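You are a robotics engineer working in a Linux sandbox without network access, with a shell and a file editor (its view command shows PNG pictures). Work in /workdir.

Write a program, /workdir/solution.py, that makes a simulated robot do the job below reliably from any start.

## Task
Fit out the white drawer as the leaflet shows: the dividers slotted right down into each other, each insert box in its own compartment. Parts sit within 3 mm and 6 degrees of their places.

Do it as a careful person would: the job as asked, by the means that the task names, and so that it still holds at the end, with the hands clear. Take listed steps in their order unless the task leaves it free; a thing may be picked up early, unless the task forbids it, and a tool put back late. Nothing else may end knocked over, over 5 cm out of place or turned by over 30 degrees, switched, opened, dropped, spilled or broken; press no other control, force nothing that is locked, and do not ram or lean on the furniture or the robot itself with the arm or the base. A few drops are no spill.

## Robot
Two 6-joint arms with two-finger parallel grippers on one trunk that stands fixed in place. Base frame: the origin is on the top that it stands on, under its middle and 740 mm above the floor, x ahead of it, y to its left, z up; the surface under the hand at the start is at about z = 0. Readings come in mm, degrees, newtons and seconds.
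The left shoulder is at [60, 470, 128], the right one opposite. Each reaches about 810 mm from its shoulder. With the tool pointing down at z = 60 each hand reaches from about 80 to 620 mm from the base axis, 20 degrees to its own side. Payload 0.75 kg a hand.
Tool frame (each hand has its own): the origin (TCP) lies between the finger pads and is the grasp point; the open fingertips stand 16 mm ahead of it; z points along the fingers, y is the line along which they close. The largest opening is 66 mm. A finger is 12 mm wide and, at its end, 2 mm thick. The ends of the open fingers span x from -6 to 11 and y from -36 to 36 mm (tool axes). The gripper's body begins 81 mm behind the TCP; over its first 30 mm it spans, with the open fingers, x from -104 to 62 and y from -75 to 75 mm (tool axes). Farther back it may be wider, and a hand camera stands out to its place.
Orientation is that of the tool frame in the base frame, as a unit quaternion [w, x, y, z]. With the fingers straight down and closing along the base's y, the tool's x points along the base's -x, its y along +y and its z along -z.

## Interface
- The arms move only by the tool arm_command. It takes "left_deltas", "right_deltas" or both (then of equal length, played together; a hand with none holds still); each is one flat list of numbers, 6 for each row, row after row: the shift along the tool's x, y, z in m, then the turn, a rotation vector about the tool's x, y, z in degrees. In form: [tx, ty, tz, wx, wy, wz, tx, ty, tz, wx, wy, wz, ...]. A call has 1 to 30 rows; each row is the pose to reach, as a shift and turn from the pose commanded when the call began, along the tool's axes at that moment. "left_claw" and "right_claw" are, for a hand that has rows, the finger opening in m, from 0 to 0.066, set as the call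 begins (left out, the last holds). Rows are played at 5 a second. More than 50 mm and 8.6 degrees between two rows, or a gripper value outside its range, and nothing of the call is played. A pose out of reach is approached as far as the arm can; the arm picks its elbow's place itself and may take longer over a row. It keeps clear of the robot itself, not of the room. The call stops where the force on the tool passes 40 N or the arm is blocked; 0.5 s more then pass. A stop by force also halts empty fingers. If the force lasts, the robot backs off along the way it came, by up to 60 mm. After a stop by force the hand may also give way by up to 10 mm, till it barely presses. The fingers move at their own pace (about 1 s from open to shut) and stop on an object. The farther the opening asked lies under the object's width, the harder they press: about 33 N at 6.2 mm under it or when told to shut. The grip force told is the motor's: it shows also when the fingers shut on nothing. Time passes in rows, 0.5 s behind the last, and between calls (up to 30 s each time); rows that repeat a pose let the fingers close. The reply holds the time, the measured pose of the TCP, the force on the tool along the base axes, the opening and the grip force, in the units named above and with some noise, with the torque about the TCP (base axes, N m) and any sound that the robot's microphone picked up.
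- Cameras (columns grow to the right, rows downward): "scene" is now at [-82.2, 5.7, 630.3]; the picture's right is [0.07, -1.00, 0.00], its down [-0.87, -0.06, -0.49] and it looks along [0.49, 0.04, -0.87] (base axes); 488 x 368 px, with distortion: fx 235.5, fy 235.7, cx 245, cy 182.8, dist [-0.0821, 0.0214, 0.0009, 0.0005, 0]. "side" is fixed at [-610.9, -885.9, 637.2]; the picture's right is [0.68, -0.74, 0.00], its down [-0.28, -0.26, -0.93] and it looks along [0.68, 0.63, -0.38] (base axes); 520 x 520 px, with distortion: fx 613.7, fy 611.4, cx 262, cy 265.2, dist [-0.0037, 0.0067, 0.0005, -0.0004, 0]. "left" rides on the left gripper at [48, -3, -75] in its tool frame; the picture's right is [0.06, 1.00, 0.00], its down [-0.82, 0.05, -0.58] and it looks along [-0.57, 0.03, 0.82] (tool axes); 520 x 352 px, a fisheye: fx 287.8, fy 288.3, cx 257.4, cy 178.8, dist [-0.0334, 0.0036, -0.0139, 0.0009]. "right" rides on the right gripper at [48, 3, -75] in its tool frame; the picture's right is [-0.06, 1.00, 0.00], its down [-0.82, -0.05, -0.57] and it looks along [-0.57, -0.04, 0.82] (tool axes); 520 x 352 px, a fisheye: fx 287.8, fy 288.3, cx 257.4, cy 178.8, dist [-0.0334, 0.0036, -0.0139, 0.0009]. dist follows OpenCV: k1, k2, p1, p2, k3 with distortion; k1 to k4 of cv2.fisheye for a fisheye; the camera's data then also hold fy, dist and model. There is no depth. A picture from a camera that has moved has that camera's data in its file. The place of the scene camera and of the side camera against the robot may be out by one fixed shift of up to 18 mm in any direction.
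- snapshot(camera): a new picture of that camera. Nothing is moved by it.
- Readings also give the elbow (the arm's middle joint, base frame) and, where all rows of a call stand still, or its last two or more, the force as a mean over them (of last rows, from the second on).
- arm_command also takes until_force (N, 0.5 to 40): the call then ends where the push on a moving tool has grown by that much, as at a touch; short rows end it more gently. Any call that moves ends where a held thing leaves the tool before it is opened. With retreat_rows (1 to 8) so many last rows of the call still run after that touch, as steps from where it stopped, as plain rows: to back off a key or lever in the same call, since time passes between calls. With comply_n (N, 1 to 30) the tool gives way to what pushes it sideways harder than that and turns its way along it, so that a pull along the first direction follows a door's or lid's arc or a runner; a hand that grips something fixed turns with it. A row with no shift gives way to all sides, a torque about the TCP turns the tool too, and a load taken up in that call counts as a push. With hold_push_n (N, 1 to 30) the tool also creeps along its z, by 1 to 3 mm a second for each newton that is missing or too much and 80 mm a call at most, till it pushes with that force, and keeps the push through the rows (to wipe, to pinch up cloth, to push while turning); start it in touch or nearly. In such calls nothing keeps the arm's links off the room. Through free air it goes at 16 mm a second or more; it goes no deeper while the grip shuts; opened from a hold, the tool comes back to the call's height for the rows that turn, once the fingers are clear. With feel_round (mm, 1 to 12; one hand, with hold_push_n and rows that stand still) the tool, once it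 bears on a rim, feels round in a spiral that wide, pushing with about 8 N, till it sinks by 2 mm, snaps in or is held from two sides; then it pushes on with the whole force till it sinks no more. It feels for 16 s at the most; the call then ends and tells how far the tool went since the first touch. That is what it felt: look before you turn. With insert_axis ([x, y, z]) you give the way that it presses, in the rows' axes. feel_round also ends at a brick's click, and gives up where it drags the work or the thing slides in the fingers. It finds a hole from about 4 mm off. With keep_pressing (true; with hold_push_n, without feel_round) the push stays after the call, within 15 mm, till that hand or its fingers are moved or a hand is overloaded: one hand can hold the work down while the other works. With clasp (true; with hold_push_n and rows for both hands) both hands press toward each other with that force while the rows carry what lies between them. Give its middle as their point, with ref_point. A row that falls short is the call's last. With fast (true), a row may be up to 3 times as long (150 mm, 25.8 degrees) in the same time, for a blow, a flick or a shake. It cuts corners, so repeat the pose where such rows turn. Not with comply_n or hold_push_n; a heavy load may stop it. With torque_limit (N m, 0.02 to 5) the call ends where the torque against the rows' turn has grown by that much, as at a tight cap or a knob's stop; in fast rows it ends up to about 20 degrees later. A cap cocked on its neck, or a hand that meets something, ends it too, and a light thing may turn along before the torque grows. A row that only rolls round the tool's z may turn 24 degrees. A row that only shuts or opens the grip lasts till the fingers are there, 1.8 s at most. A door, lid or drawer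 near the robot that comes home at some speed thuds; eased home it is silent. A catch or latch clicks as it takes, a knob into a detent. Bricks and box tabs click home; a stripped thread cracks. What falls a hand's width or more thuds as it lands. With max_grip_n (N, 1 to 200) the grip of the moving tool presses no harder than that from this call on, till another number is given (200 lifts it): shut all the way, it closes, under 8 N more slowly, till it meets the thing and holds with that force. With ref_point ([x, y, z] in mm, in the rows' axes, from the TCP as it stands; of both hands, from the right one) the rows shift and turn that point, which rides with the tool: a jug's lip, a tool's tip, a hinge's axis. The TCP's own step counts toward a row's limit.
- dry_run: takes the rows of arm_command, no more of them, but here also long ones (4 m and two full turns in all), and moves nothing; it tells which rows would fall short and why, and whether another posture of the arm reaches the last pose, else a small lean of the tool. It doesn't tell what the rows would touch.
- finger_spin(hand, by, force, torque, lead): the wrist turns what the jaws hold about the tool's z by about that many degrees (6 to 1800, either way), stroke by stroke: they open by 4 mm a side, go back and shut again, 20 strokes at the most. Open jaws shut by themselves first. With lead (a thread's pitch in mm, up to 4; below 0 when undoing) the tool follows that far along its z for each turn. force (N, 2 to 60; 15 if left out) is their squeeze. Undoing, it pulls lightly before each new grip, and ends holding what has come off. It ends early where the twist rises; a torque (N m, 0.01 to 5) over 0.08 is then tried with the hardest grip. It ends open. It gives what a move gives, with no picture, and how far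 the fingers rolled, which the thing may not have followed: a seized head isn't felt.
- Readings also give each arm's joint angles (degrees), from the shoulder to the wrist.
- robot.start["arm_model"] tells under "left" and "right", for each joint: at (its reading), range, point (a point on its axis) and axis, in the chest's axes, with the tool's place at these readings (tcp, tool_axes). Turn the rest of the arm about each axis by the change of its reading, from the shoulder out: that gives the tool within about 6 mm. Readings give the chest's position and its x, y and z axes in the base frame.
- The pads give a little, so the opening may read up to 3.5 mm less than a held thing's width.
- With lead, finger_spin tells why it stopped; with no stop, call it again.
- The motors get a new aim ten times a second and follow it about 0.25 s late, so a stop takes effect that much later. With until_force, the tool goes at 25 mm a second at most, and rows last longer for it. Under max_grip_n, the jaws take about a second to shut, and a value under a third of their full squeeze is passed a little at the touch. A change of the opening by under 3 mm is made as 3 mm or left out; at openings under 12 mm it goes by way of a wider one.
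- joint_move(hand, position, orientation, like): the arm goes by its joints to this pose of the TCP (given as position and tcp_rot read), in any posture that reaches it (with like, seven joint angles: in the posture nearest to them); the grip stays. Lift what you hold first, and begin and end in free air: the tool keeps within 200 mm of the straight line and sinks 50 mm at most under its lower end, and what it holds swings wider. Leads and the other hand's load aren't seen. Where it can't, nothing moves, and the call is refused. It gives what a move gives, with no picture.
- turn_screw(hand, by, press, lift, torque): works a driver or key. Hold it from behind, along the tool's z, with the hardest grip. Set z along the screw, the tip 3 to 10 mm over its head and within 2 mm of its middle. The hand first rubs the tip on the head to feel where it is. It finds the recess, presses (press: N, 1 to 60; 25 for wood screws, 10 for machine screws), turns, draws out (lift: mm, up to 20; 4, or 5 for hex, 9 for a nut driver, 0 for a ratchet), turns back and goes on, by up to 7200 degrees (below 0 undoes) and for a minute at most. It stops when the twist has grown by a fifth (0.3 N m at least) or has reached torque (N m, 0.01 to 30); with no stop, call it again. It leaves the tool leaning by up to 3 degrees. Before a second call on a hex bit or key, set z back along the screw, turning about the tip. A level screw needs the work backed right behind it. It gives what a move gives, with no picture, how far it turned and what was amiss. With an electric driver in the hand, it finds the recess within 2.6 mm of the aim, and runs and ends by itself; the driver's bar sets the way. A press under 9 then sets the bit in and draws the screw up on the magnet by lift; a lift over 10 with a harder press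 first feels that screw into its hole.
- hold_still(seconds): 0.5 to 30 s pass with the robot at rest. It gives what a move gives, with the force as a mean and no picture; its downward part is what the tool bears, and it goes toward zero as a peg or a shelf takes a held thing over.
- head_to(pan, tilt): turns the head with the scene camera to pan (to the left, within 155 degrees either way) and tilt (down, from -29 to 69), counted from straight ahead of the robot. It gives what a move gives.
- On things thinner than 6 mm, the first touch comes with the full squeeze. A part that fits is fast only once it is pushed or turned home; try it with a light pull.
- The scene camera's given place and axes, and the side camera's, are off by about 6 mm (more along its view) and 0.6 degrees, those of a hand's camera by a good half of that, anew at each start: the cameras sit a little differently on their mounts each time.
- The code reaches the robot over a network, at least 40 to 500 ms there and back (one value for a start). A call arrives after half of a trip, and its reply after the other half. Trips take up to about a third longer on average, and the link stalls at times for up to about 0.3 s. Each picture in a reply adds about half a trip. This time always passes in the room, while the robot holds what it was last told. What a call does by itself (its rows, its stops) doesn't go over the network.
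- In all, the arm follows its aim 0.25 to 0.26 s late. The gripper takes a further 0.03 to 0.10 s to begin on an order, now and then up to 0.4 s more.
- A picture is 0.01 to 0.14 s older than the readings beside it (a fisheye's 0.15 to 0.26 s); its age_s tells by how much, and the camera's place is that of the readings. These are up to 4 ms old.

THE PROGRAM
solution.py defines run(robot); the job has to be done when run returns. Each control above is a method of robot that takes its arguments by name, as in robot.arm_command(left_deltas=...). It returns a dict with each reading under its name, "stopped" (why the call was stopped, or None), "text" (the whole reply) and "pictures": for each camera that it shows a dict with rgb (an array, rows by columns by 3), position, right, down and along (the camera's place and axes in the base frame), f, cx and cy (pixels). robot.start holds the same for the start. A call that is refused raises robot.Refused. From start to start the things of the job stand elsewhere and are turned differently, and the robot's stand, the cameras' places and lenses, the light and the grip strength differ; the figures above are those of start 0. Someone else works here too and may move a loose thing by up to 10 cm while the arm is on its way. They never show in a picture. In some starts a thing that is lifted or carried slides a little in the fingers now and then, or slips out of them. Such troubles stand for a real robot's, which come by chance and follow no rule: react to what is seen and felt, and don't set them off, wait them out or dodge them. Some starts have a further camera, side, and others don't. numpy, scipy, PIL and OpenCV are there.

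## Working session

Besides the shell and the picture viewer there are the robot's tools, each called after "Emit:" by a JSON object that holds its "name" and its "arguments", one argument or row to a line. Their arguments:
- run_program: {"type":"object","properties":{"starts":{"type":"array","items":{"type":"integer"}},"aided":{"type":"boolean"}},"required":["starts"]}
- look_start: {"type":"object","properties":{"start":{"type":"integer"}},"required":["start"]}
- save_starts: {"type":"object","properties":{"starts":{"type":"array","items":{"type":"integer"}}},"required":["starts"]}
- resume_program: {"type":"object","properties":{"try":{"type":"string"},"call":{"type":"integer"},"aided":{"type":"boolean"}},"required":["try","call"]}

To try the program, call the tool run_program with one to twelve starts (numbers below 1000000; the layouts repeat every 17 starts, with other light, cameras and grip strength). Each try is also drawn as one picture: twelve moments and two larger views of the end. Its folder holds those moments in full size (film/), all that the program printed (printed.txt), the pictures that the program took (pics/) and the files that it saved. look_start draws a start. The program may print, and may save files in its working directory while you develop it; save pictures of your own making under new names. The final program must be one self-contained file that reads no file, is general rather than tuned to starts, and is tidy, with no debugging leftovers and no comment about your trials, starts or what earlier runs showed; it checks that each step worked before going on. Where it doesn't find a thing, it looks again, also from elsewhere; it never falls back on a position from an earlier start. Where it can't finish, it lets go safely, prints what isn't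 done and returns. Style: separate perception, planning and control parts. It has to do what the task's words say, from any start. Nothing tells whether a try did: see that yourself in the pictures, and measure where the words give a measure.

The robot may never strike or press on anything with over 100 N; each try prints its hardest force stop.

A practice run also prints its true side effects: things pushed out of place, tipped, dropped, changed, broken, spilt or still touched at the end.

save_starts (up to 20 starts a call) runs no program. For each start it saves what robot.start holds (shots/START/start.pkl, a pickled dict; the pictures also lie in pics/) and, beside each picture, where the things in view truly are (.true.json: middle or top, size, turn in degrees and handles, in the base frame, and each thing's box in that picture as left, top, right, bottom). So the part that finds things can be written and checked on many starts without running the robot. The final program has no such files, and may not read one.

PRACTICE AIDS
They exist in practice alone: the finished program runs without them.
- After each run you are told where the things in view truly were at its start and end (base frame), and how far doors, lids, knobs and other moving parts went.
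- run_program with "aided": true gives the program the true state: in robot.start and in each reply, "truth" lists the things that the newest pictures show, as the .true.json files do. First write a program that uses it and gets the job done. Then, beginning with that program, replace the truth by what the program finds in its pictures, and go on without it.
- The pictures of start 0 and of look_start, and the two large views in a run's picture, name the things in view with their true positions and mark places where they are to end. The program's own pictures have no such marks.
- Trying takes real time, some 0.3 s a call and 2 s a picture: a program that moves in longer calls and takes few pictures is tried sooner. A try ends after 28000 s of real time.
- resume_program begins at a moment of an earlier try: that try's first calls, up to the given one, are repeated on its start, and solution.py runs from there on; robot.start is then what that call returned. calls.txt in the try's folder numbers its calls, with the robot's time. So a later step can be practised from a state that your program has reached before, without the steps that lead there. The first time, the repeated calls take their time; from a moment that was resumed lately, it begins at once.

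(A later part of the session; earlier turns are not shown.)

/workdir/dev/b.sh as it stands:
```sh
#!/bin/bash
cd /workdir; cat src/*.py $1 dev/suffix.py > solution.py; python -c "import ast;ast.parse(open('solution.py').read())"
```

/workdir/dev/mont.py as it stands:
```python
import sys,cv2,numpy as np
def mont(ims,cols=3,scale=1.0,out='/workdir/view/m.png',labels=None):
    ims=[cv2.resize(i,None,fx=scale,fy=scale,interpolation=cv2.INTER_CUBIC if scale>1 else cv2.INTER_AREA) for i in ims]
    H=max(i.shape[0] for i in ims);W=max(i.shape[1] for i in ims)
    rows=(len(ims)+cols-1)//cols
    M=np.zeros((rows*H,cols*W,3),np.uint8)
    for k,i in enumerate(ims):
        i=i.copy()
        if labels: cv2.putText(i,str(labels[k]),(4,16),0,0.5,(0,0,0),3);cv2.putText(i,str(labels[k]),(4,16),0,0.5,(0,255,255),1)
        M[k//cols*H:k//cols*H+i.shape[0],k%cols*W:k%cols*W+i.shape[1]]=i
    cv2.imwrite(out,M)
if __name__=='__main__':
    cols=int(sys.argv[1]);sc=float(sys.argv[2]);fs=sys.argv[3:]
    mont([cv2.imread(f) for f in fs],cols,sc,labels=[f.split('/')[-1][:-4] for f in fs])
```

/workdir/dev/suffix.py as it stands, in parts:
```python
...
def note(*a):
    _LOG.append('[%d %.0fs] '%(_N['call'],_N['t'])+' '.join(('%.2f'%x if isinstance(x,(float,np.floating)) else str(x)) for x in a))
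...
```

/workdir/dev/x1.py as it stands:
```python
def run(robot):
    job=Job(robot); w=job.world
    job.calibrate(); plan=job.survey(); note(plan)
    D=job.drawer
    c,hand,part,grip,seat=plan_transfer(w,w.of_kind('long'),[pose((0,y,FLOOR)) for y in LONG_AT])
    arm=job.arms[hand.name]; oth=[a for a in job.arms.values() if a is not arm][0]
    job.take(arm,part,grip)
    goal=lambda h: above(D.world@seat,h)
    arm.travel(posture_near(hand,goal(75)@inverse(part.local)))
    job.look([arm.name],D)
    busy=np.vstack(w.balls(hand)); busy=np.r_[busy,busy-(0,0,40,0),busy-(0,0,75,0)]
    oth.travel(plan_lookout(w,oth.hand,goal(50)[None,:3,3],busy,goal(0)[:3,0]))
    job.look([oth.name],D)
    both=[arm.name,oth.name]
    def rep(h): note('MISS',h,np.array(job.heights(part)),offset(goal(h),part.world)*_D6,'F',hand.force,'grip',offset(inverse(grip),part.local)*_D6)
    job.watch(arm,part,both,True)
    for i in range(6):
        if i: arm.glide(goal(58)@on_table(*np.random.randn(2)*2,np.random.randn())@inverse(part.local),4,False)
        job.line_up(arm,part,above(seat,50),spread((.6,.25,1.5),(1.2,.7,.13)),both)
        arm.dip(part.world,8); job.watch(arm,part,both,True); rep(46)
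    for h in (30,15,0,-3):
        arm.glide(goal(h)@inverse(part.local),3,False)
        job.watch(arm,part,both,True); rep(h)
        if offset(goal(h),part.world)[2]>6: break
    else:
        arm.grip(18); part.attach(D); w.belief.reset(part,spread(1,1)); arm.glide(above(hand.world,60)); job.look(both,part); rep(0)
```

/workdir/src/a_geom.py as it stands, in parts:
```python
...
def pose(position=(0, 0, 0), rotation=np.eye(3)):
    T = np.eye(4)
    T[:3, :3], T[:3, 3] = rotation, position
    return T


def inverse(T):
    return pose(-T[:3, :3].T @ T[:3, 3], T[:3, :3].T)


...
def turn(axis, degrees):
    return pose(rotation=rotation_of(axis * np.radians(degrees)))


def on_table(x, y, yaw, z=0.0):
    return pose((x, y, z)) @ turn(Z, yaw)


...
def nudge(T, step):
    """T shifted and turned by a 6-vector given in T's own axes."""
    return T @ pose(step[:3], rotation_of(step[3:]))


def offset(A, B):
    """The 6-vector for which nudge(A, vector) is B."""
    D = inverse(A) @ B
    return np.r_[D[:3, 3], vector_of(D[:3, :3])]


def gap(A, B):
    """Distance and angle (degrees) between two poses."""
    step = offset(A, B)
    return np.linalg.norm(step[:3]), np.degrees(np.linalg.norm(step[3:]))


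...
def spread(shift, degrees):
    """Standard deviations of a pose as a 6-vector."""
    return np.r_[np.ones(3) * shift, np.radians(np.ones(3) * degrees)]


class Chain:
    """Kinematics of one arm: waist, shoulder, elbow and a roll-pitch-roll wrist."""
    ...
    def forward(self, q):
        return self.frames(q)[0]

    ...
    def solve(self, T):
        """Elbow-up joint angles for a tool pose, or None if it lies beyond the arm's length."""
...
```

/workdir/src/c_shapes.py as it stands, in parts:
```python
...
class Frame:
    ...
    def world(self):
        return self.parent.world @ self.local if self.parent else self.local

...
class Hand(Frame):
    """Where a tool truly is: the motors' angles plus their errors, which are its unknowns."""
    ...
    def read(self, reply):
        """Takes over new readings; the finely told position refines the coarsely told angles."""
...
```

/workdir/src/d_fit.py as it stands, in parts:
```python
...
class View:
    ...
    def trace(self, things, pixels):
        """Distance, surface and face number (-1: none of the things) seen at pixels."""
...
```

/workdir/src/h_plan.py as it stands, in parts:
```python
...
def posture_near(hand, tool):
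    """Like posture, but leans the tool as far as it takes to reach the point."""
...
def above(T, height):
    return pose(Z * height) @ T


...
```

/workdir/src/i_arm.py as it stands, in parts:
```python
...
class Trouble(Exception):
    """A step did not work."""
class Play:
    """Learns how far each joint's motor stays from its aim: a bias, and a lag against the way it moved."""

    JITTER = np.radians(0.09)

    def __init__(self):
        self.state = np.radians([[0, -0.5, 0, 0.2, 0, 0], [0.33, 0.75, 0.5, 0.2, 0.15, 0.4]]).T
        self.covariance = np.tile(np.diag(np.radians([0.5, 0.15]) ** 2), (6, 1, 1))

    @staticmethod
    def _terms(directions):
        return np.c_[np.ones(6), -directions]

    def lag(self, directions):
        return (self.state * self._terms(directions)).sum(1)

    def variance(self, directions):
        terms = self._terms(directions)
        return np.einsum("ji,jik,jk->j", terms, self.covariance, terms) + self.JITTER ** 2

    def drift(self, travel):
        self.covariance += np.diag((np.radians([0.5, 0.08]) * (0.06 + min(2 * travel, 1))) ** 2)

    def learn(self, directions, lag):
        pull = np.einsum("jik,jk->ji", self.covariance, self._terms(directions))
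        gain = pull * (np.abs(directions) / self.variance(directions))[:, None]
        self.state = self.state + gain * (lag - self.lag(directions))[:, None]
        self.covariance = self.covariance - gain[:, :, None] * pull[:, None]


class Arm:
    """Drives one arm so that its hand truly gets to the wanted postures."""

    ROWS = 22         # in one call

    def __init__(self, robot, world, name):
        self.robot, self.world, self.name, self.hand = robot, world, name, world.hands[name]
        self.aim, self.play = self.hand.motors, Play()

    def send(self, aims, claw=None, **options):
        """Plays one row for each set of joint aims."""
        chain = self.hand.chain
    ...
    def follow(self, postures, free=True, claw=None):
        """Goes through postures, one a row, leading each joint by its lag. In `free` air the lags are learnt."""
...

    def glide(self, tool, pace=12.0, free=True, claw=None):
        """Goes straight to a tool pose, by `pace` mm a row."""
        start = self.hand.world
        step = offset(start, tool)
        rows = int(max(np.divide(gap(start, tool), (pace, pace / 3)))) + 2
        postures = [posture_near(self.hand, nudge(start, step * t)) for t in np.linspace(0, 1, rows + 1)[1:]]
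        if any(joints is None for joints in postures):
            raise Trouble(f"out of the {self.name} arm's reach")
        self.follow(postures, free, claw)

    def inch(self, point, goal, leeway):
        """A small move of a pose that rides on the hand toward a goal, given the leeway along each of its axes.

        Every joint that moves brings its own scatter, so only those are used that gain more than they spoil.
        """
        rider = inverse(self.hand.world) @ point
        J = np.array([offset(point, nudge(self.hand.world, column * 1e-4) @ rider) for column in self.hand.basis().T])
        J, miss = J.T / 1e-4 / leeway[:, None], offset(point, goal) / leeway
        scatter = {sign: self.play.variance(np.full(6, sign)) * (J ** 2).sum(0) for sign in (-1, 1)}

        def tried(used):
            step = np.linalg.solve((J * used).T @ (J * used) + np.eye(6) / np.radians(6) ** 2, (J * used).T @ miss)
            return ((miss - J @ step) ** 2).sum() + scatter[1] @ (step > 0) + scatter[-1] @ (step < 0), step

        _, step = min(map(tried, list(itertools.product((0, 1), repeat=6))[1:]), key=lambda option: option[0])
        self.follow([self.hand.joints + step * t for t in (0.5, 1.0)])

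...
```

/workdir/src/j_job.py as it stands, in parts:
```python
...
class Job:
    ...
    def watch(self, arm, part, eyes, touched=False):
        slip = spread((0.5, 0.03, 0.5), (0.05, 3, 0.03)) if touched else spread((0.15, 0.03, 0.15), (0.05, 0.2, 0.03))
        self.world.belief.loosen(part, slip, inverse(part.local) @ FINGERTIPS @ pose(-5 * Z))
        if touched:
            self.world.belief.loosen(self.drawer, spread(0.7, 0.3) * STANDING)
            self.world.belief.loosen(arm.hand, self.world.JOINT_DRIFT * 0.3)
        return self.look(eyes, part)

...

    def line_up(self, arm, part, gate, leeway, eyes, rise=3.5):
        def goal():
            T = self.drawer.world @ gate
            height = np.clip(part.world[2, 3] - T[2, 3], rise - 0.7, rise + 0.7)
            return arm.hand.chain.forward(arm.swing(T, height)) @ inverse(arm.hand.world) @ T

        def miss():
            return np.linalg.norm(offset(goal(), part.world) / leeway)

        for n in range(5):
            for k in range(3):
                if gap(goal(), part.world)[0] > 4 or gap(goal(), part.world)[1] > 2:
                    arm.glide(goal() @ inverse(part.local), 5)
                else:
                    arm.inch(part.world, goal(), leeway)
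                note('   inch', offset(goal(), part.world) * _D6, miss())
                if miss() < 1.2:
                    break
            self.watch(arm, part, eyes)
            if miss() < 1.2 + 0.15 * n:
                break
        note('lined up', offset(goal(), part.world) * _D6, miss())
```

```bash
cd /workdir && cat > dev/joints.py <<'EOF'
exec(open('/workdir/dev/common.py').read())
def history(d,h):
    R=pickle.load(open(d+'/rec.pkl','rb')); st=R['start']
    H=Hand(h,Chain(st['arm_model'][h],np.round(st['chest position']))); H.read(st); aim=H.motors; out=[]
    for i,(n,k,r) in enumerate(R['calls']):
        if n=='arm_command':
            m0=H.motors; H.read(r)
            if h+'_deltas' in k:
                rows=np.reshape(k[h+'_deltas'],(-1,6)); T=H.chain.forward(aim)
                aims=np.array([H.chain.solve(nudge(T,np.r_[x[:3]*1000,np.radians(x[3:])])) for x in rows])
                out.append(dict(i=i+1,a0=aim,aims=aims,m0=m0,m=H.motors,F=H.force,r=r)); aim=aims[-1]
    return out
if __name__=='__main__':
    f=lambda v:' '.join('%5.2f'%x for x in np.degrees(v))
    for e in history(sys.argv[1],sys.argv[2]):
        if int(sys.argv[3])<=e['i']<=int(sys.argv[4]): print('%3d push'%e['i'],f(e['aims'][-1]-e['m0']),'| moved',f(e['m']-e['m0']),'| left',f(e['aims'][-1]-e['m']))
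EOF
python dev/joints.py runs/007_start0 left 44 152
```

```text
 44 push -0.00  1.10 -0.05  0.36  0.03 -0.28 | moved  0.03  0.65 -0.01 -0.09 -0.03 -0.10 | left -0.03  0.45 -0.04  0.45  0.06 -0.18
 47 push -0.90 -1.20 -1.71  1.03  1.51 -0.27 | moved -0.41 -0.01 -1.50  0.30  1.80  0.00 | left -0.50 -1.19 -0.21  0.73 -0.29 -0.27
 48 push -0.00 -0.19 -0.05  1.10  0.03 -1.15 | moved  0.02  0.03 -0.00  0.51  0.09 -0.90 | left -0.03 -0.22 -0.05  0.58 -0.05 -0.25
 49 push -0.00 -0.19 -0.05  0.41  0.03  0.60 | moved  0.00  0.00  0.00  0.00  0.00  0.30 | left -0.00 -0.19 -0.05  0.41  0.03  0.30
 50 push -0.00 -0.19 -0.05  0.41  0.03  0.35 | moved  0.00  0.00  0.00  0.00  0.00  0.00 | left -0.00 -0.19 -0.05  0.41  0.03  0.35
 53 push -0.00 -0.19 -0.05  0.41  0.03  0.37 | moved  0.00 -0.01  0.03  0.00 -0.07  0.00 | left -0.01 -0.18 -0.08  0.41  0.11  0.37
 54 push -0.00 -0.19 -0.05  0.41  0.03  0.39 | moved  0.00  0.00  0.00  0.00  0.00  0.10 | left -0.00 -0.19 -0.05  0.41  0.03  0.29
 55 push -0.00 -0.19 -0.05  0.41  0.03 -0.35 | moved  0.00  0.01 -0.01  0.00 -0.01  0.00 | left -0.01 -0.20 -0.04  0.41  0.04 -0.35
 58 push -0.00 -0.19 -0.05  0.41  0.03 -0.43 | moved -0.01  0.01 -0.01 -0.00 -0.01 -0.20 | left  0.00 -0.20 -0.04  0.41  0.05 -0.23
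 59 push -0.00 -0.19 -0.05  0.41  0.03  0.42 | moved  0.00 -0.02  0.03  0.00 -0.07  0.20 | left -0.01 -0.17 -0.08  0.41  0.10  0.22
 60 push -0.00 -0.19 -0.05  0.41  0.03 -0.43 | moved -0.01  0.00 -0.00 -0.00 -0.00 -0.20 | left  0.01 -0.19 -0.05  0.41  0.04 -0.23
 63 push -0.00 -0.19 -0.05  0.41  0.03  0.43 | moved  0.00  0.00  0.00  0.00  0.00  0.20 | left -0.00 -0.19 -0.05  0.41  0.03  0.23
 64 push -0.00 -0.19 -0.05  0.41  0.03 -0.38 | moved  0.00  0.00  0.00  0.00  0.00  0.00 | left -0.00 -0.19 -0.05  0.41  0.03 -0.38
 65 push -0.00 -0.19 -0.05  0.41  0.03 -0.41 | moved  0.00  0.01 -0.01  0.00 -0.01 -0.20 | left -0.01 -0.20 -0.04  0.41  0.04 -0.21
 68 push -0.00 -0.19 -0.05  0.41  0.03  0.36 | moved -0.01 -0.01  0.01 -0.01 -0.09  0.40 | left  0.01 -0.18 -0.06  0.41  0.12 -0.04
 69 push -0.00 -0.19 -0.05  0.73  0.03 -0.72 | moved  0.01  0.02  0.01  0.31  0.10 -0.40 | left -0.02 -0.21 -0.06  0.42 -0.07 -0.32
 70 push -0.00 -0.19 -0.05  0.31 -0.33 -0.08 | moved -0.00  0.02 -0.04  0.00  0.06  0.00 | left -0.00 -0.21 -0.01  0.31 -0.39 -0.08
 73 push -0.00  1.10 -0.05  0.31 -0.23 -0.08 | moved -0.02  0.62  0.01 -0.21 -0.06  0.00 | left  0.01  0.48 -0.06  0.52 -0.17 -0.08
 76 push -0.52 -1.76  0.64 -0.24 -0.76  0.84 | moved -0.19 -0.50  0.06 -0.40 -0.36  0.70 | left -0.33 -1.27  0.58  0.15 -0.41  0.14
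 77 push -0.00 -0.19 -0.05  1.29 -0.23 -1.29 | moved  0.03  0.03 -0.05  0.71  0.15 -0.90 | left -0.04 -0.22 -0.00  0.58 -0.38 -0.39
 78 push -0.00 -0.19 -0.05  0.38 -0.23 -0.09 | moved  0.00  0.00  0.00  0.00  0.00  0.00 | left -0.00 -0.19 -0.05  0.38 -0.23 -0.09
 79 push -0.00 -0.19 -0.05  0.38 -0.23 -0.09 | moved  0.00  0.00  0.00  0.00  0.00  0.00 | left -0.00 -0.19 -0.05  0.38 -0.23 -0.09
 82 push -0.00 -0.19 -0.05  0.38 -0.23  0.33 | moved  0.00  0.00  0.00 -0.00  0.00  0.40 | left -0.00 -0.19 -0.05  0.38 -0.23 -0.07
 83 push -0.00 -0.19 -0.05  0.38 -0.23 -0.70 | moved  0.00  0.00  0.00  0.00  0.00 -0.20 | left -0.00 -0.19 -0.05  0.38 -0.23 -0.50
 84 push -0.00 -0.19 -0.05  0.38 -0.23 -0.51 | moved -0.00  0.00 -0.00 -0.00  0.10  0.00 | left -0.00 -0.19 -0.05  0.38 -0.32 -0.51
 87 push -0.00 -0.19 -0.05  0.38 -0.23 -0.54 | moved  0.00  0.00  0.00  0.00  0.00  0.00 | left -0.00 -0.19 -0.05  0.38 -0.23 -0.54
 88 push -0.00 -0.19 -0.05  0.38 -0.23 -0.55 | moved  0.00  0.00  0.00  0.00  0.00  0.00 | left -0.00 -0.19 -0.05  0.38 -0.23 -0.55
 89 push -0.00 -0.19 -0.05  0.38 -0.23 -0.57 | moved  0.00  0.00  0.00  0.00  0.00  0.00 | left -0.00 -0.19 -0.05  0.38 -0.23 -0.57
 92 push -0.00 -0.19 -0.05  0.38 -0.23 -0.64 | moved  0.00  0.00  0.00  0.00  0.00  0.00 | left -0.00 -0.19 -0.05  0.38 -0.23 -0.64
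 93 push -0.00 -0.19 -0.05  0.38 -0.23 -0.67 | moved  0.00  0.00  0.00  0.00  0.00 -0.10 | left -0.00 -0.19 -0.05  0.38 -0.23 -0.57
 94 push -0.00 -0.19 -0.05  0.38 -0.23 -0.31 | moved  0.00  0.00  0.00  0.00  0.00  0.00 | left -0.00 -0.19 -0.05  0.38 -0.23 -0.31
 97 push -0.00 -0.19 -0.05  0.38 -0.23 -0.68 | moved -0.02 -0.02  0.05 -0.01  0.05  0.00 | left  0.01 -0.17 -0.10  0.39 -0.28 -0.68
 98 push -0.00 -0.19 -0.05  0.38 -0.23 -0.73 | moved -0.00  0.01 -0.02 -0.00 -0.02 -0.10 | left -0.00 -0.20 -0.03  0.38 -0.20 -0.63
 99 push -0.00 -0.19 -0.05  0.38 -0.23 -0.65 | moved  0.00  0.00  0.00  0.00  0.00  0.00 | left -0.00 -0.19 -0.05  0.38 -0.23 -0.65
102 push -0.00  1.10 -0.05  0.38 -0.23 -0.36 | moved  0.02  0.54 -0.02 -0.09 -0.29  0.00 | left -0.03  0.56 -0.03  0.47  0.06 -0.36
105 push  1.55 -0.83 -1.92 -0.88  1.46  3.31 | moved  1.28  0.01 -1.67 -1.21  1.62  3.40 | left  0.27 -0.84 -0.25  0.32 -0.17 -0.09
106 push -1.05 -1.47  2.51  0.60 -2.04 -3.18 | moved -0.49 -0.39  1.94  0.10 -1.75 -2.60 | left -0.56 -1.08  0.56  0.49 -0.29 -0.58
107 push -0.73 -1.29  0.06  0.34 -0.20 -0.33 | moved -0.34 -0.14 -0.02  0.08  0.01 -0.10 | left -0.40 -1.15  0.07  0.26 -0.20 -0.23
108 push -0.10 -0.63  0.06  0.71 -0.20 -0.33 | moved -0.01 -0.00 -0.00 -0.00 -0.10  0.00 | left -0.09 -0.63  0.06  0.72 -0.10 -0.33
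111 push -0.10 -1.44  0.80  0.80 -0.20 -0.33 | moved  0.00 -0.09  0.04  0.00  0.02  0.00 | left -0.10 -1.35  0.77  0.79 -0.22 -0.33
112 push -0.10 -0.73  0.17  0.94 -0.20 -0.33 | moved  0.02  0.02 -0.01  0.41 -0.01  0.00 | left -0.12 -0.75  0.18  0.54 -0.18 -0.33
113 push -0.10 -1.32  0.17  0.48 -0.20 -0.33 | moved  0.02 -0.29 -0.00  0.01 -0.11  0.00 | left -0.12 -1.03  0.18  0.47 -0.09 -0.33
116 push -0.10 -0.66  0.78  0.48 -0.20 -0.33 | moved -0.01 -0.08  0.26 -0.10  0.04  0.00 | left -0.09 -0.58  0.52  0.58 -0.24 -0.33
117 push -0.10 -1.18  0.10  0.48 -0.20 -0.33 | moved -0.00  0.02 -0.04  0.10  0.16  0.00 | left -0.10 -1.20  0.14  0.38 -0.36 -0.33
118 push -0.10 -0.68  0.10  0.48 -0.59 -0.33 | moved -0.00 -0.01  0.01 -0.00 -0.09  0.00 | left -0.10 -0.67  0.09  0.48 -0.50 -0.33
121 push -0.10 -0.68  0.10  0.48 -0.56 -0.33 | moved  0.00  0.00  0.00  0.00  0.00  0.00 | left -0.10 -0.68  0.10  0.48 -0.56 -0.33
122 push -0.10 -0.68  0.10  0.48 -0.62 -0.33 | moved  0.00  0.00  0.00  0.00  0.00  0.00 | left -0.10 -0.68  0.10  0.48 -0.62 -0.33
123 push -0.10 -0.68  0.10  0.48 -0.67 -0.33 | moved  0.00  0.00  0.00  0.00  0.00  0.00 | left -0.10 -0.68  0.10  0.48 -0.67 -0.33
126 push -0.10 -0.68  0.10  0.48 -0.69 -0.33 | moved -0.03  0.00 -0.03  0.09 -0.72  0.00 | left -0.07 -0.68  0.13  0.39  0.03 -0.33
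127 push -0.10 -0.68  0.10  0.48  0.44 -0.33 | moved  0.00  0.01  0.03  0.00  0.42  0.00 | left -0.11 -0.69  0.07  0.47  0.02 -0.33
128 push -0.10 -0.68  0.10  0.48  0.15 -0.33 | moved  0.01  0.01 -0.03  0.01  0.37  0.00 | left -0.11 -0.69  0.13  0.47 -0.22 -0.33
131 push -0.10  0.77  0.10  0.48 -0.25 -0.33 | moved -0.02  0.55 -0.25 -0.01  0.19  0.00 | left -0.08  0.22  0.35  0.48 -0.44 -0.33
134 push  0.52 -1.20 -1.96 -0.31  1.48 -0.78 | moved  0.10  0.01 -1.86 -0.40  1.93 -0.60 | left  0.42 -1.21 -0.10  0.09 -0.45 -0.18
135 push  0.31 -1.81  2.65  0.10 -2.37  0.78 | moved  0.04 -0.57  1.90 -0.18 -1.81  0.50 | left  0.27 -1.24  0.74  0.28 -0.56  0.28
136 push -0.10 -0.74  0.21  0.45 -0.36  0.56 | moved -0.00  0.01 -0.00 -0.00 -0.31  0.40 | left -0.09 -0.75  0.21  0.46 -0.05  0.16
137 push -0.10 -0.74  0.21  0.45  0.10 -0.09 | moved -0.00 -0.01  0.01 -0.00  0.01  0.00 | left -0.09 -0.74  0.20  0.46  0.09 -0.09
140 push -0.10 -0.74  0.21  0.45  0.28 -0.09 | moved -0.00 -0.00  0.01 -0.00  0.11  0.00 | left -0.09 -0.74  0.20  0.46  0.17 -0.09
141 push -0.10 -0.74  0.21  0.45  0.26 -0.09 | moved  0.00  0.00  0.00  0.00  0.00  0.00 | left -0.10 -0.74  0.21  0.45  0.26 -0.09
142 push -0.10 -0.74  0.21  0.45  0.34 -0.09 | moved  0.00  0.00  0.00  0.00  0.00  0.00 | left -0.10 -0.74  0.21  0.45  0.34 -0.09
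145 push -0.10 -0.74  0.21  0.45  0.39 -0.09 | moved  0.03 -0.02  0.20  0.01  0.11  0.00 | left -0.12 -0.72  0.01  0.44  0.28 -0.09
146 push -0.10 -0.74  0.21  0.45 -0.45 -0.09 | moved -0.01  0.01 -0.01 -0.00 -0.11  0.00 | left -0.09 -0.75  0.22  0.46 -0.34 -0.09
149 push -0.10  0.71  0.21  0.45 -0.04 -0.09 | moved -0.00  0.26 -0.01 -0.10 -0.09  0.00 | left -0.10  0.45  0.22  0.56  0.05 -0.09
152 push  0.52 -0.10 -1.95  0.24  1.86 -1.11 | moved  0.03  0.09 -1.80  0.01  2.11 -0.80 | left  0.49 -0.19 -0.15  0.23 -0.25 -0.31
```

```bash
cd /workdir && python - <<'EOF'
p='src/i_arm.py'; s=open(p).read()
a=s.index("    def glide"); b=s.index("    def inch")
s=s[:a]+'''    def trace(self, tools, free=True, claw=None):
        """Goes through tool poses, one a row."""
        postures = [posture_near(self.hand, tool) for tool in tools]
        if any(joints is None for joints in postures):
            raise Trouble(f"out of the {self.name} arm's reach")
        self.follow(postures, free, claw)

    def glide(self, tool, pace=12.0, free=True, claw=None):
        """Goes straight to a tool pose, by `pace` mm a row."""
        start = self.hand.world
        rows = int(max(np.divide(gap(start, tool), (pace, pace / 3)))) + 2
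        self.trace([nudge(start, offset(start, tool) * t) for t in np.linspace(0, 1, rows + 1)[1:]], free, claw)

'''+s[b:]
s=s.replace("JITTER = np.radians(0.09)","JITTER = np.radians([0.1, 0.12, 0.15, 0.15, 0.2, 0.14])").replace("[[0, -0.5, 0, 0.2, 0, 0], [0.33, 0.75, 0.5, 0.2, 0.15, 0.4]]","[[0, 0, 0, 0, 0, 0], [0.36, 0.8, 0.45, 0.18, 0.12, 0.3]]").replace("np.radians([0.5, 0.15])","np.radians([0.5, 0.1])").replace("np.radians([0.5, 0.08])","np.radians([0.5, 0.04])").replace("ROWS = 22","ROWS = 28")
open(p,'w').write(s)
p='src/j_job.py'; s=open(p).read()
a=s.index("    def line_up")
s=s[:a]+'''    def line_up(self, arm, part, spot, leeway, eyes):
        def miss():
            return np.linalg.norm(offset(self.drawer.world @ spot, part.world) / leeway)

        for n in range(3):
            for k in range(3):
                goal = self.drawer.world @ spot
                if gap(goal, part.world)[0] > 4 or gap(goal, part.world)[1] > 2:
                    arm.glide(goal @ inverse(part.local), 5)
                else:
                    arm.inch(part.world, goal, leeway)
                note('   inch', offset(goal, part.world) * _D6, miss())
                if miss() < 1.3:
                    break
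            self.watch(arm, part, eyes)
            if miss() < 1.6 + 0.3 * n:
                break
        note('lined up', n, k, offset(goal, part.world) * _D6, miss())
'''
open(p,'w').write(s)
p='dev/x1.py'; s=open(p).read()
a=s.index("    for i in range(6)"); b=s.index("    for h in (30")
s=s[:a]+'''    LEE=spread((.7,.7,1.5),(2,1.2,.25))
    for i in range(8):
        if i: arm.glide(goal(68)@on_table(*np.random.randn(2)*2,np.random.randn())@inverse(part.local),6,False); job.watch(arm,part,both,True)
        if i%2:
            job.line_up(arm,part,above(seat,55),LEE,both)
            k=np.arange(26)
            P=[above(D.world@seat,53-9*j/25)@on_table(1.0*np.sin(j*2*np.pi/11),1.3*np.sin(j*2*np.pi/6.25),.4*np.sin(j*2*np.pi/8.33)) for j in k]
            arm.trace([p@inverse(part.local) for p in P],False); job.watch(arm,part,both,True); note('wiggle'); rep(44)
        else:
            lean=lambda y,h,a: above(seat,h)@pose((0,y,0))@turn(X,-a)@pose((0,-3,0))
            job.line_up(arm,part,lean(0,55,12),LEE,both)
            K=np.array([(0,55,12),(0,47,12),(5,45,12),(3.5,43,0)])
            P=[D.world@lean(*v) for a,b,n in zip(K,K[1:],(5,6,8)) for v in np.linspace(a,b,n+1)[1:]]
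            arm.trace([p@inverse(part.local) for p in P],False); job.watch(arm,part,both,True); note('lean'); rep(43)
'''+s[b:]
s=s.replace("(30,15,0,-3)","(25,-5)")
open(p,'w').write(s)
EOF
dev/b.sh dev/x1.py
```

```text
(no output)
```

Emit:
{"name": "run_program", "arguments": {
  "starts": [0,6,11],
  "aided": true
}}

```text
start 0: the program ran to its end; ended at 185 s after 133 calls; force stops 0; side effects: dr long0 is still touched; picture: runs/008_start0/film.png
truly, at the start (base frame, mm): white drawer middle [232.0, 21.0, 31.0], turned -96.0 degrees; long divider middle [242.0, 324.0, 29.0], turned -66.0 degrees; long divider middle [296.0, 348.0, 29.0], turned -66.0 degrees; short divider middle [154.0, -259.0, 29.0], turned -75.0 degrees; short divider middle [202.0, -246.0, 29.0], turned -75.0 degrees; short divider middle [251.0, -233.0, 29.0], turned -75.0 degrees; red insert box middle [451.0, 290.0, 30.0], turned 143.0 degrees; red insert box middle [340.0, -191.0, 30.0], turned -115.0 degrees; blue insert box middle [516.0, -387.0, 30.0], turned 123.0 degrees; blue insert box middle [394.0, 210.0, 30.0], turned 0.0 degrees; wide slotted holder middle [202.0, -246.0, 11.0], turned -75.0 degrees; short slotted holder middle [269.0, 336.0, 11.0], turned -66.0 degrees; leaflet middle [549.0, 0.0, 133.0], turned -90.0 degrees
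truly, at the end (base frame, mm): white drawer middle [232.0, 21.0, 31.0], turned -96.0 degrees; long divider middle [213.0, 19.0, 63.0], turned -96.0 degrees; long divider middle [297.0, 349.0, 29.0], turned -66.0 degrees; short divider middle [154.0, -259.0, 29.0], turned -75.0 degrees; short divider middle [202.0, -246.0, 29.0], turned -75.0 degrees; short divider middle [251.0, -233.0, 29.0], turned -75.0 degrees; red insert box middle [451.0, 290.0, 30.0], turned 143.0 degrees; red insert box middle [340.0, -191.0, 30.0], turned -115.0 degrees; blue insert box middle [516.0, -387.0, 30.0], turned 123.0 degrees; blue insert box middle [394.0, 210.0, 30.0], turned 0.0 degrees; wide slotted holder middle [202.0, -246.0, 11.0], turned -75.0 degrees; short slotted holder middle [269.0, 336.0, 11.0], turned -66.0 degrees; leaflet middle [549.0, 0.0, 133.0], turned -90.0 degrees

start 6: the program ran to its end; ended at 184 s after 129 calls; force stops 0; side effects: none; picture: runs/008_start6/film.png
truly, at the start (base frame, mm): white drawer middle [253.0, -17.0, 31.0], turned -5.0 degrees; long divider middle [201.0, 220.0, 29.0], turned -55.0 degrees; long divider middle [250.0, 255.0, 29.0], turned -55.0 degrees; short divider middle [182.0, -257.0, 29.0], turned -117.0 degrees; short divider middle [227.0, -280.0, 29.0], turned -117.0 degrees; short divider middle [271.0, -302.0, 29.0], turned -117.0 degrees; red insert box middle [364.0, 315.0, 30.0], turned -38.0 degrees; red insert box middle [401.0, -293.0, 30.0], turned 93.0 degrees; blue insert box middle [513.0, -346.0, 30.0], turned -94.0 degrees; blue insert box middle [411.0, 215.0, 30.0], turned 97.0 degrees; short slotted holder middle [225.0, 238.0, 11.0], turned -55.0 degrees; leaflet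 middle [549.0, -50.0, 133.0], turned -90.0 degrees; wide slotted holder middle [227.0, -280.0, 11.0], turned -117.0 degrees
truly, at the end (base frame, mm): white drawer middle [252.0, -18.0, 31.0], turned -5.0 degrees; long divider middle [201.0, 220.0, 29.0], turned -55.0 degrees; long divider middle [256.0, 17.0, 32.0], turned -5.0 degrees; short divider middle [182.0, -257.0, 29.0], turned -117.0 degrees; short divider middle [227.0, -280.0, 29.0], turned -117.0 degrees; short divider middle [271.0, -302.0, 29.0], turned -117.0 degrees; red insert box middle [364.0, 315.0, 30.0], turned -38.0 degrees; red insert box middle [401.0, -293.0, 30.0], turned 93.0 degrees; blue insert box middle [513.0, -346.0, 30.0], turned -94.0 degrees; blue insert box middle [411.0, 215.0, 30.0], turned 97.0 degrees; wide slotted holder middle [227.0, -280.0, 11.0], turned -117.0 degrees; short slotted holder middle [225.0, 238.0, 11.0], turned -55.0 degrees; leaflet middle [549.0, -50.0, 133.0], turned -90.0 degrees

start 11: the program ran to its end; ended at 249 s after 160 calls; force stops 0; side effects: none; picture: runs/008_start11/film.png
truly, at the start (base frame, mm): white drawer middle [368.0, 46.0, 31.0], turned -93.0 degrees; long divider middle [176.0, 332.0, 29.0], turned -106.0 degrees; long divider middle [233.0, 316.0, 29.0], turned -106.0 degrees; short divider middle [203.0, -201.0, 29.0], turned -84.0 degrees; short divider middle [252.0, -196.0, 29.0], turned -84.0 degrees; short divider middle [302.0, -191.0, 29.0], turned -84.0 degrees; red insert box middle [446.0, 369.0, 30.0], turned -51.0 degrees; red insert box middle [428.0, -144.0, 30.0], turned -111.0 degrees; blue insert box middle [500.0, -247.0, 30.0], turned -47.0 degrees; blue insert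 box middle [409.0, 295.0, 30.0], turned -87.0 degrees; wide slotted holder middle [252.0, -196.0, 11.0], turned -84.0 degrees; short slotted holder middle [204.0, 324.0, 11.0], turned -106.0 degrees; leaflet middle [599.0, 50.0, 133.0], turned -90.0 degrees
truly, at the end (base frame, mm): white drawer middle [368.0, 47.0, 31.0], turned -93.0 degrees; long divider middle [349.0, 47.0, 32.0], turned -93.0 degrees; long divider middle [233.0, 316.0, 29.0], turned -106.0 degrees; short divider middle [203.0, -201.0, 29.0], turned -84.0 degrees; short divider middle [252.0, -196.0, 29.0], turned -84.0 degrees; short divider middle [302.0, -191.0, 29.0], turned -84.0 degrees; red insert box middle [446.0, 369.0, 30.0], turned -51.0 degrees; red insert box middle [428.0, -144.0, 30.0], turned -111.0 degrees; blue insert box middle [500.0, -247.0, 30.0], turned -47.0 degrees; blue insert box middle [409.0, 295.0, 30.0], turned -87.0 degrees; leaflet middle [599.0, 50.0, 133.0], turned -90.0 degrees; wide slotted holder middle [252.0, -196.0, 11.0], turned -84.0 degrees; short slotted holder middle [204.0, 324.0, 11.0], turned -106.0 degrees
```

```bash
cd /workdir; for d in runs/008*; do echo $d; grep -c inch $d/log.txt; grep -v "LOOK\|inch" $d/log.txt | cut -c1-200 | sed 's/  */ /g; s/ grip.*//'; done
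```

```text
runs/008_start0
34
[7 12s] {'red': [(-81.0, -54.0), (81.0, 54.0)], 'blue': [(27.0, -54.0), (-27.0, 0.0)]}
[27 53s] lined up 0 1 [-0.23 0.28 0.14 0.04 0.2 0.21] 0.56
[30 58s] lean
[30 58s] MISS 43 [42.41 42.49] [-0.03 0.28 -0.55 -0.65 0. -0.16] F [-1.3 3.63 -0.88]
[37 65s] lined up 0 1 [ 0.05 0.44 -0.7 -0.47 -0.35 -0.16] 1.14
[40 72s] wiggle
[40 72s] MISS 44 [44.9 46.21] [ 0.71 -0.18 1.56 0.09 0.34 0.1 ] F [ 2.07 -3.54 0.09]
[50 81s] lined up 1 0 [-0.46 0.72 0.26 0.19 -0.09 -0. ] 1.27
[53 86s] lean
[53 86s] MISS 43 [42.52 43.5 ] [ 0.05 0.16 0.01 -0.19 0.25 -0.29] F [-1.54 3.74 -0.68]
[70 103s] lined up 2 1 [-0.65 0.46 0.28 -0.06 0.26 0.09] 1.13
[73 110s] wiggle
[73 110s] MISS 44 [43.71 50.17] [-3.34 -1.64 2.94 -0.02 1.7 0.25] F [ 1.2 -3.55 0.08]
[86 124s] lined up 1 2 [-0.83 -0.78 0.79 0.29 -0.21 -0.11] 1.83
[89 129s] lean
[89 129s] MISS 43 [41.63 42.75] [-0.61 0.13 -0.81 0.04 0.29 -0.25] F [-1.68 4.21 -0.85]
[96 136s] lined up 0 1 [ 0.61 0.24 -1.18 0.15 -0.19 0.08] 1.20
[99 142s] wiggle
[99 142s] MISS 44 [44.37 45.8 ] [ 0.55 -0.28 1.08 0.06 0.37 0. ] F [ 0.83 -2.67 -0.29]
[106 150s] lined up 0 1 [ 0.02 0.67 0.33 0.44 0.02 -0.18] 1.30
[109 156s] lean
[109 156s] MISS 43 [42.01 42.6 ] [ 0.42 0.27 -0.7 -0.2 -0.15 -0.15] F [-1.29 3.76 -1.07]
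[127 174s] lined up 2 2 [-0.21 -0.32 -0.11 -0.68 0.39 -0.29] 1.50
[130 181s] wiggle
[130 181s] MISS 44 [45.98 49.73] [-2.65 0.16 3.85 -0.18 0.98 -0.44] F [ 1.28 -3.38 0.02]
[133 184s] MISS 25 [15.46 49.95] [-5.82 -0.63 7.7 -0.08 9.1 -0.05] F [0.21 0.65 2.96]
[133 184s] END real 187.97
runs/008_start11
44
[7 14s] {'red': [(-81.0, -54.0), (81.0, 54.0)], 'blue': [(27.0, -54.0), (-27.0, 0.0)]}
[34 68s] lined up 0 2 [ 1.33 0.33 -1.07 -0.2 0.09 0.07] 1.55
[37 74s] lean
[37 74s] MISS 43 [48.57 49.84] [-1.31 0.08 6.21 -0.76 0.31 -0.01] F [-2.8 3.38 -1.11]
[45 84s] lined up 0 2 [0.63 0.41 0.9 0.02 0.14 0.15] 1.37
[48 91s] wiggle
[48 91s] MISS 44 [36.94 38.22] [ 0.88 0.74 -6.42 0.15 -0.33 -0.07] F [ 2.95 -4.38 0.04]
[66 114s] lined up 2 2 [-0.63 -0.06 0.11 0.13 0.06 -0. ] 0.87
[69 120s] lean
[69 120s] MISS 43 [46.38 49.38] [-0.42 0.57 4.88 -0.49 0.77 0.05] F [-2.53 3.52 -1.11]
[80 132s] lined up 1 0 [ 0.47 -0.47 0.47 0.02 0.19 0.16] 1.25
[83 140s] wiggle
[83 140s] MISS 44 [41.76 42.27] [ 0.87 0.49 -1.98 0.01 -0.13 0.12] F [ 2.26 -2.83 -0.59]
[91 150s] lined up 0 2 [-0.17 -0.07 -1.01 -0.16 0.31 0.18] 1.12
[94 157s] lean
[94 157s] MISS 43 [46.38 48.22] [-0.26 0.57 4.3 -0.34 0.47 0.04] F [-2.86 3.05 -1.09]
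[105 169s] lined up 1 0 [ 0. 0.48 0.55 -0.11 0.07 -0.08] 0.87
[108 176s] wiggle
[108 176s] MISS 44 [45.48 50.21] [-1.06 -0.36 3.85 0.09 1.24 0.27] F [ 2.49 -3.68 1.31]
[126 199s] lined up 2 2 [ 0.02 0.01 1.44 -0.16 0.89 0.04] 1.23
[129 205s] lean
[129 205s] MISS 43 [40.81 41.35] [ 0.34 0.69 -1.92 -0.09 -0.14 0.04] F [-2.74 3.44 -0.69]
[147 226s] lined up 2 2 [-0.06 0.65 -1.89 -0.46 0.73 0. ] 1.68
[150 234s] wiggle
[150 234s] MISS 44 [39.86 45.02] [-0.05 0.22 -1.56 -0.37 -1.35 -0.08] F [ 2.76 -3.82 -0.22]
[153 237s] MISS 25 [25.27 25.99] [-0.69 0.11 0.63 -0.36 0.18 -0.2 ] F [-0.46 0.15 1.1 ]
[156 242s] MISS -5 [0.54 0.71] [-0.6 -0.16 5.63 -0.5 0.03 -0.16] F [-1.47 1. 7.47]
[160 249s] MISS 0 [0.14 0.79] [-0.78 0.24 0.47 0.83 0.15 -0.12] F [ 0.44 -0.34 -1.6 ]
[160 249s] END real 251.84
runs/008_start6
23
[7 13s] {'red': [(-81.0, -54.0), (81.0, 54.0)], 'blue': [(27.0, -54.0), (-27.0, 0.0)]}
[34 60s] lined up 1 0 [ 0.01 0.18 -0.03 -0.34 0.47 -0.05] 0.51
[37 65s] lean
[37 65s] MISS 43 [39.88 40.13] [ 0.83 -0.63 -3. -0.47 -0.05 -0. ] F [ 1.49 -4.78 -0.68]
[43 70s] lined up 0 0 [ 0.73 -0.1 0.87 0.11 0.06 -0.02] 1.21
[46 77s] wiggle
[46 77s] MISS 44 [47.68 50.13] [-0.55 0.86 4.91 0.52 -0.63 0.35] F [-0.2 2.53 3.64]
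[52 84s] lined up 0 0 [-0.34 0.35 0.48 0.06 0.27 0.15] 0.90
[55 89s] lean
[55 89s] MISS 43 [38.33 38.96] [ 0.77 -0.28 -4.36 -0.53 -0.15 -0.24] F [ 1.44 -4.92 -0.82]
[68 102s] lined up 1 2 [ 0.08 0.12 -0.7 0.04 0.19 0.09] 0.67
[71 109s] wiggle
[71 109s] MISS 44 [46.68 49.79] [ 0.87 0.38 4.23 0.17 0.81 -0.12] F [-1.42 4.2 -0.31]
[82 120s] lined up 1 0 [-0.5 -0.41 0.24 0.07 0.52 0.19] 1.27
[85 126s] lean
[85 126s] MISS 43 [39.54 40.11] [ 0.76 -0.76 -3.18 -0.51 0.14 -0.08] F [ 1.62 -5.42 -1.11]
[91 131s] lined up 0 0 [ 0.24 0.42 -0.16 0.06 -0.02 -0.14] 0.90
[94 138s] wiggle
[94 138s] MISS 44 [41.98 43.24] [ 0.23 -0.69 -1.39 -0.11 0.33 -0.13] F [-0.43 1.89 -1.16]
[100 145s] lined up 0 0 [-0.2 -0.25 0.94 -0.1 0.14 0.07] 0.83
[103 150s] lean
[103 150s] MISS 43 [39.16 39.39] [ 0.91 -0.7 -3.73 -0.22 -0.05 -0.1 ] F [ 1.57 -6.36 -0.89]
[116 164s] lined up 1 2 [ 0.59 -0.09 -1.79 0.09 0.14 0.03] 1.52
[119 171s] wiggle
[119 171s] MISS 44 [42.37 43.65] [ 0.87 -0.7 -0.99 -0.29 -0.33 -0.1 ] F [-0.51 2.67 -1.18]
[122 174s] MISS 25 [23.06 24.07] [-0.67 -0.34 -1.43 -0.25 0.26 -0.01] F [ 0.75 -0.58 0.6 ]
[125 178s] MISS -5 [0.54 1.02] [-0.75 -0.32 5.78 -0.29 0.12 -0.19] F [-0.38 0.75 12.22]
[129 183s] MISS 0 [0.7 0.9] [-0.74 -1.12 0.8 -1.51 -0.01 0.05] F [ 0.12 0.05 -1.58]
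[129 183s] END real 198.30
```

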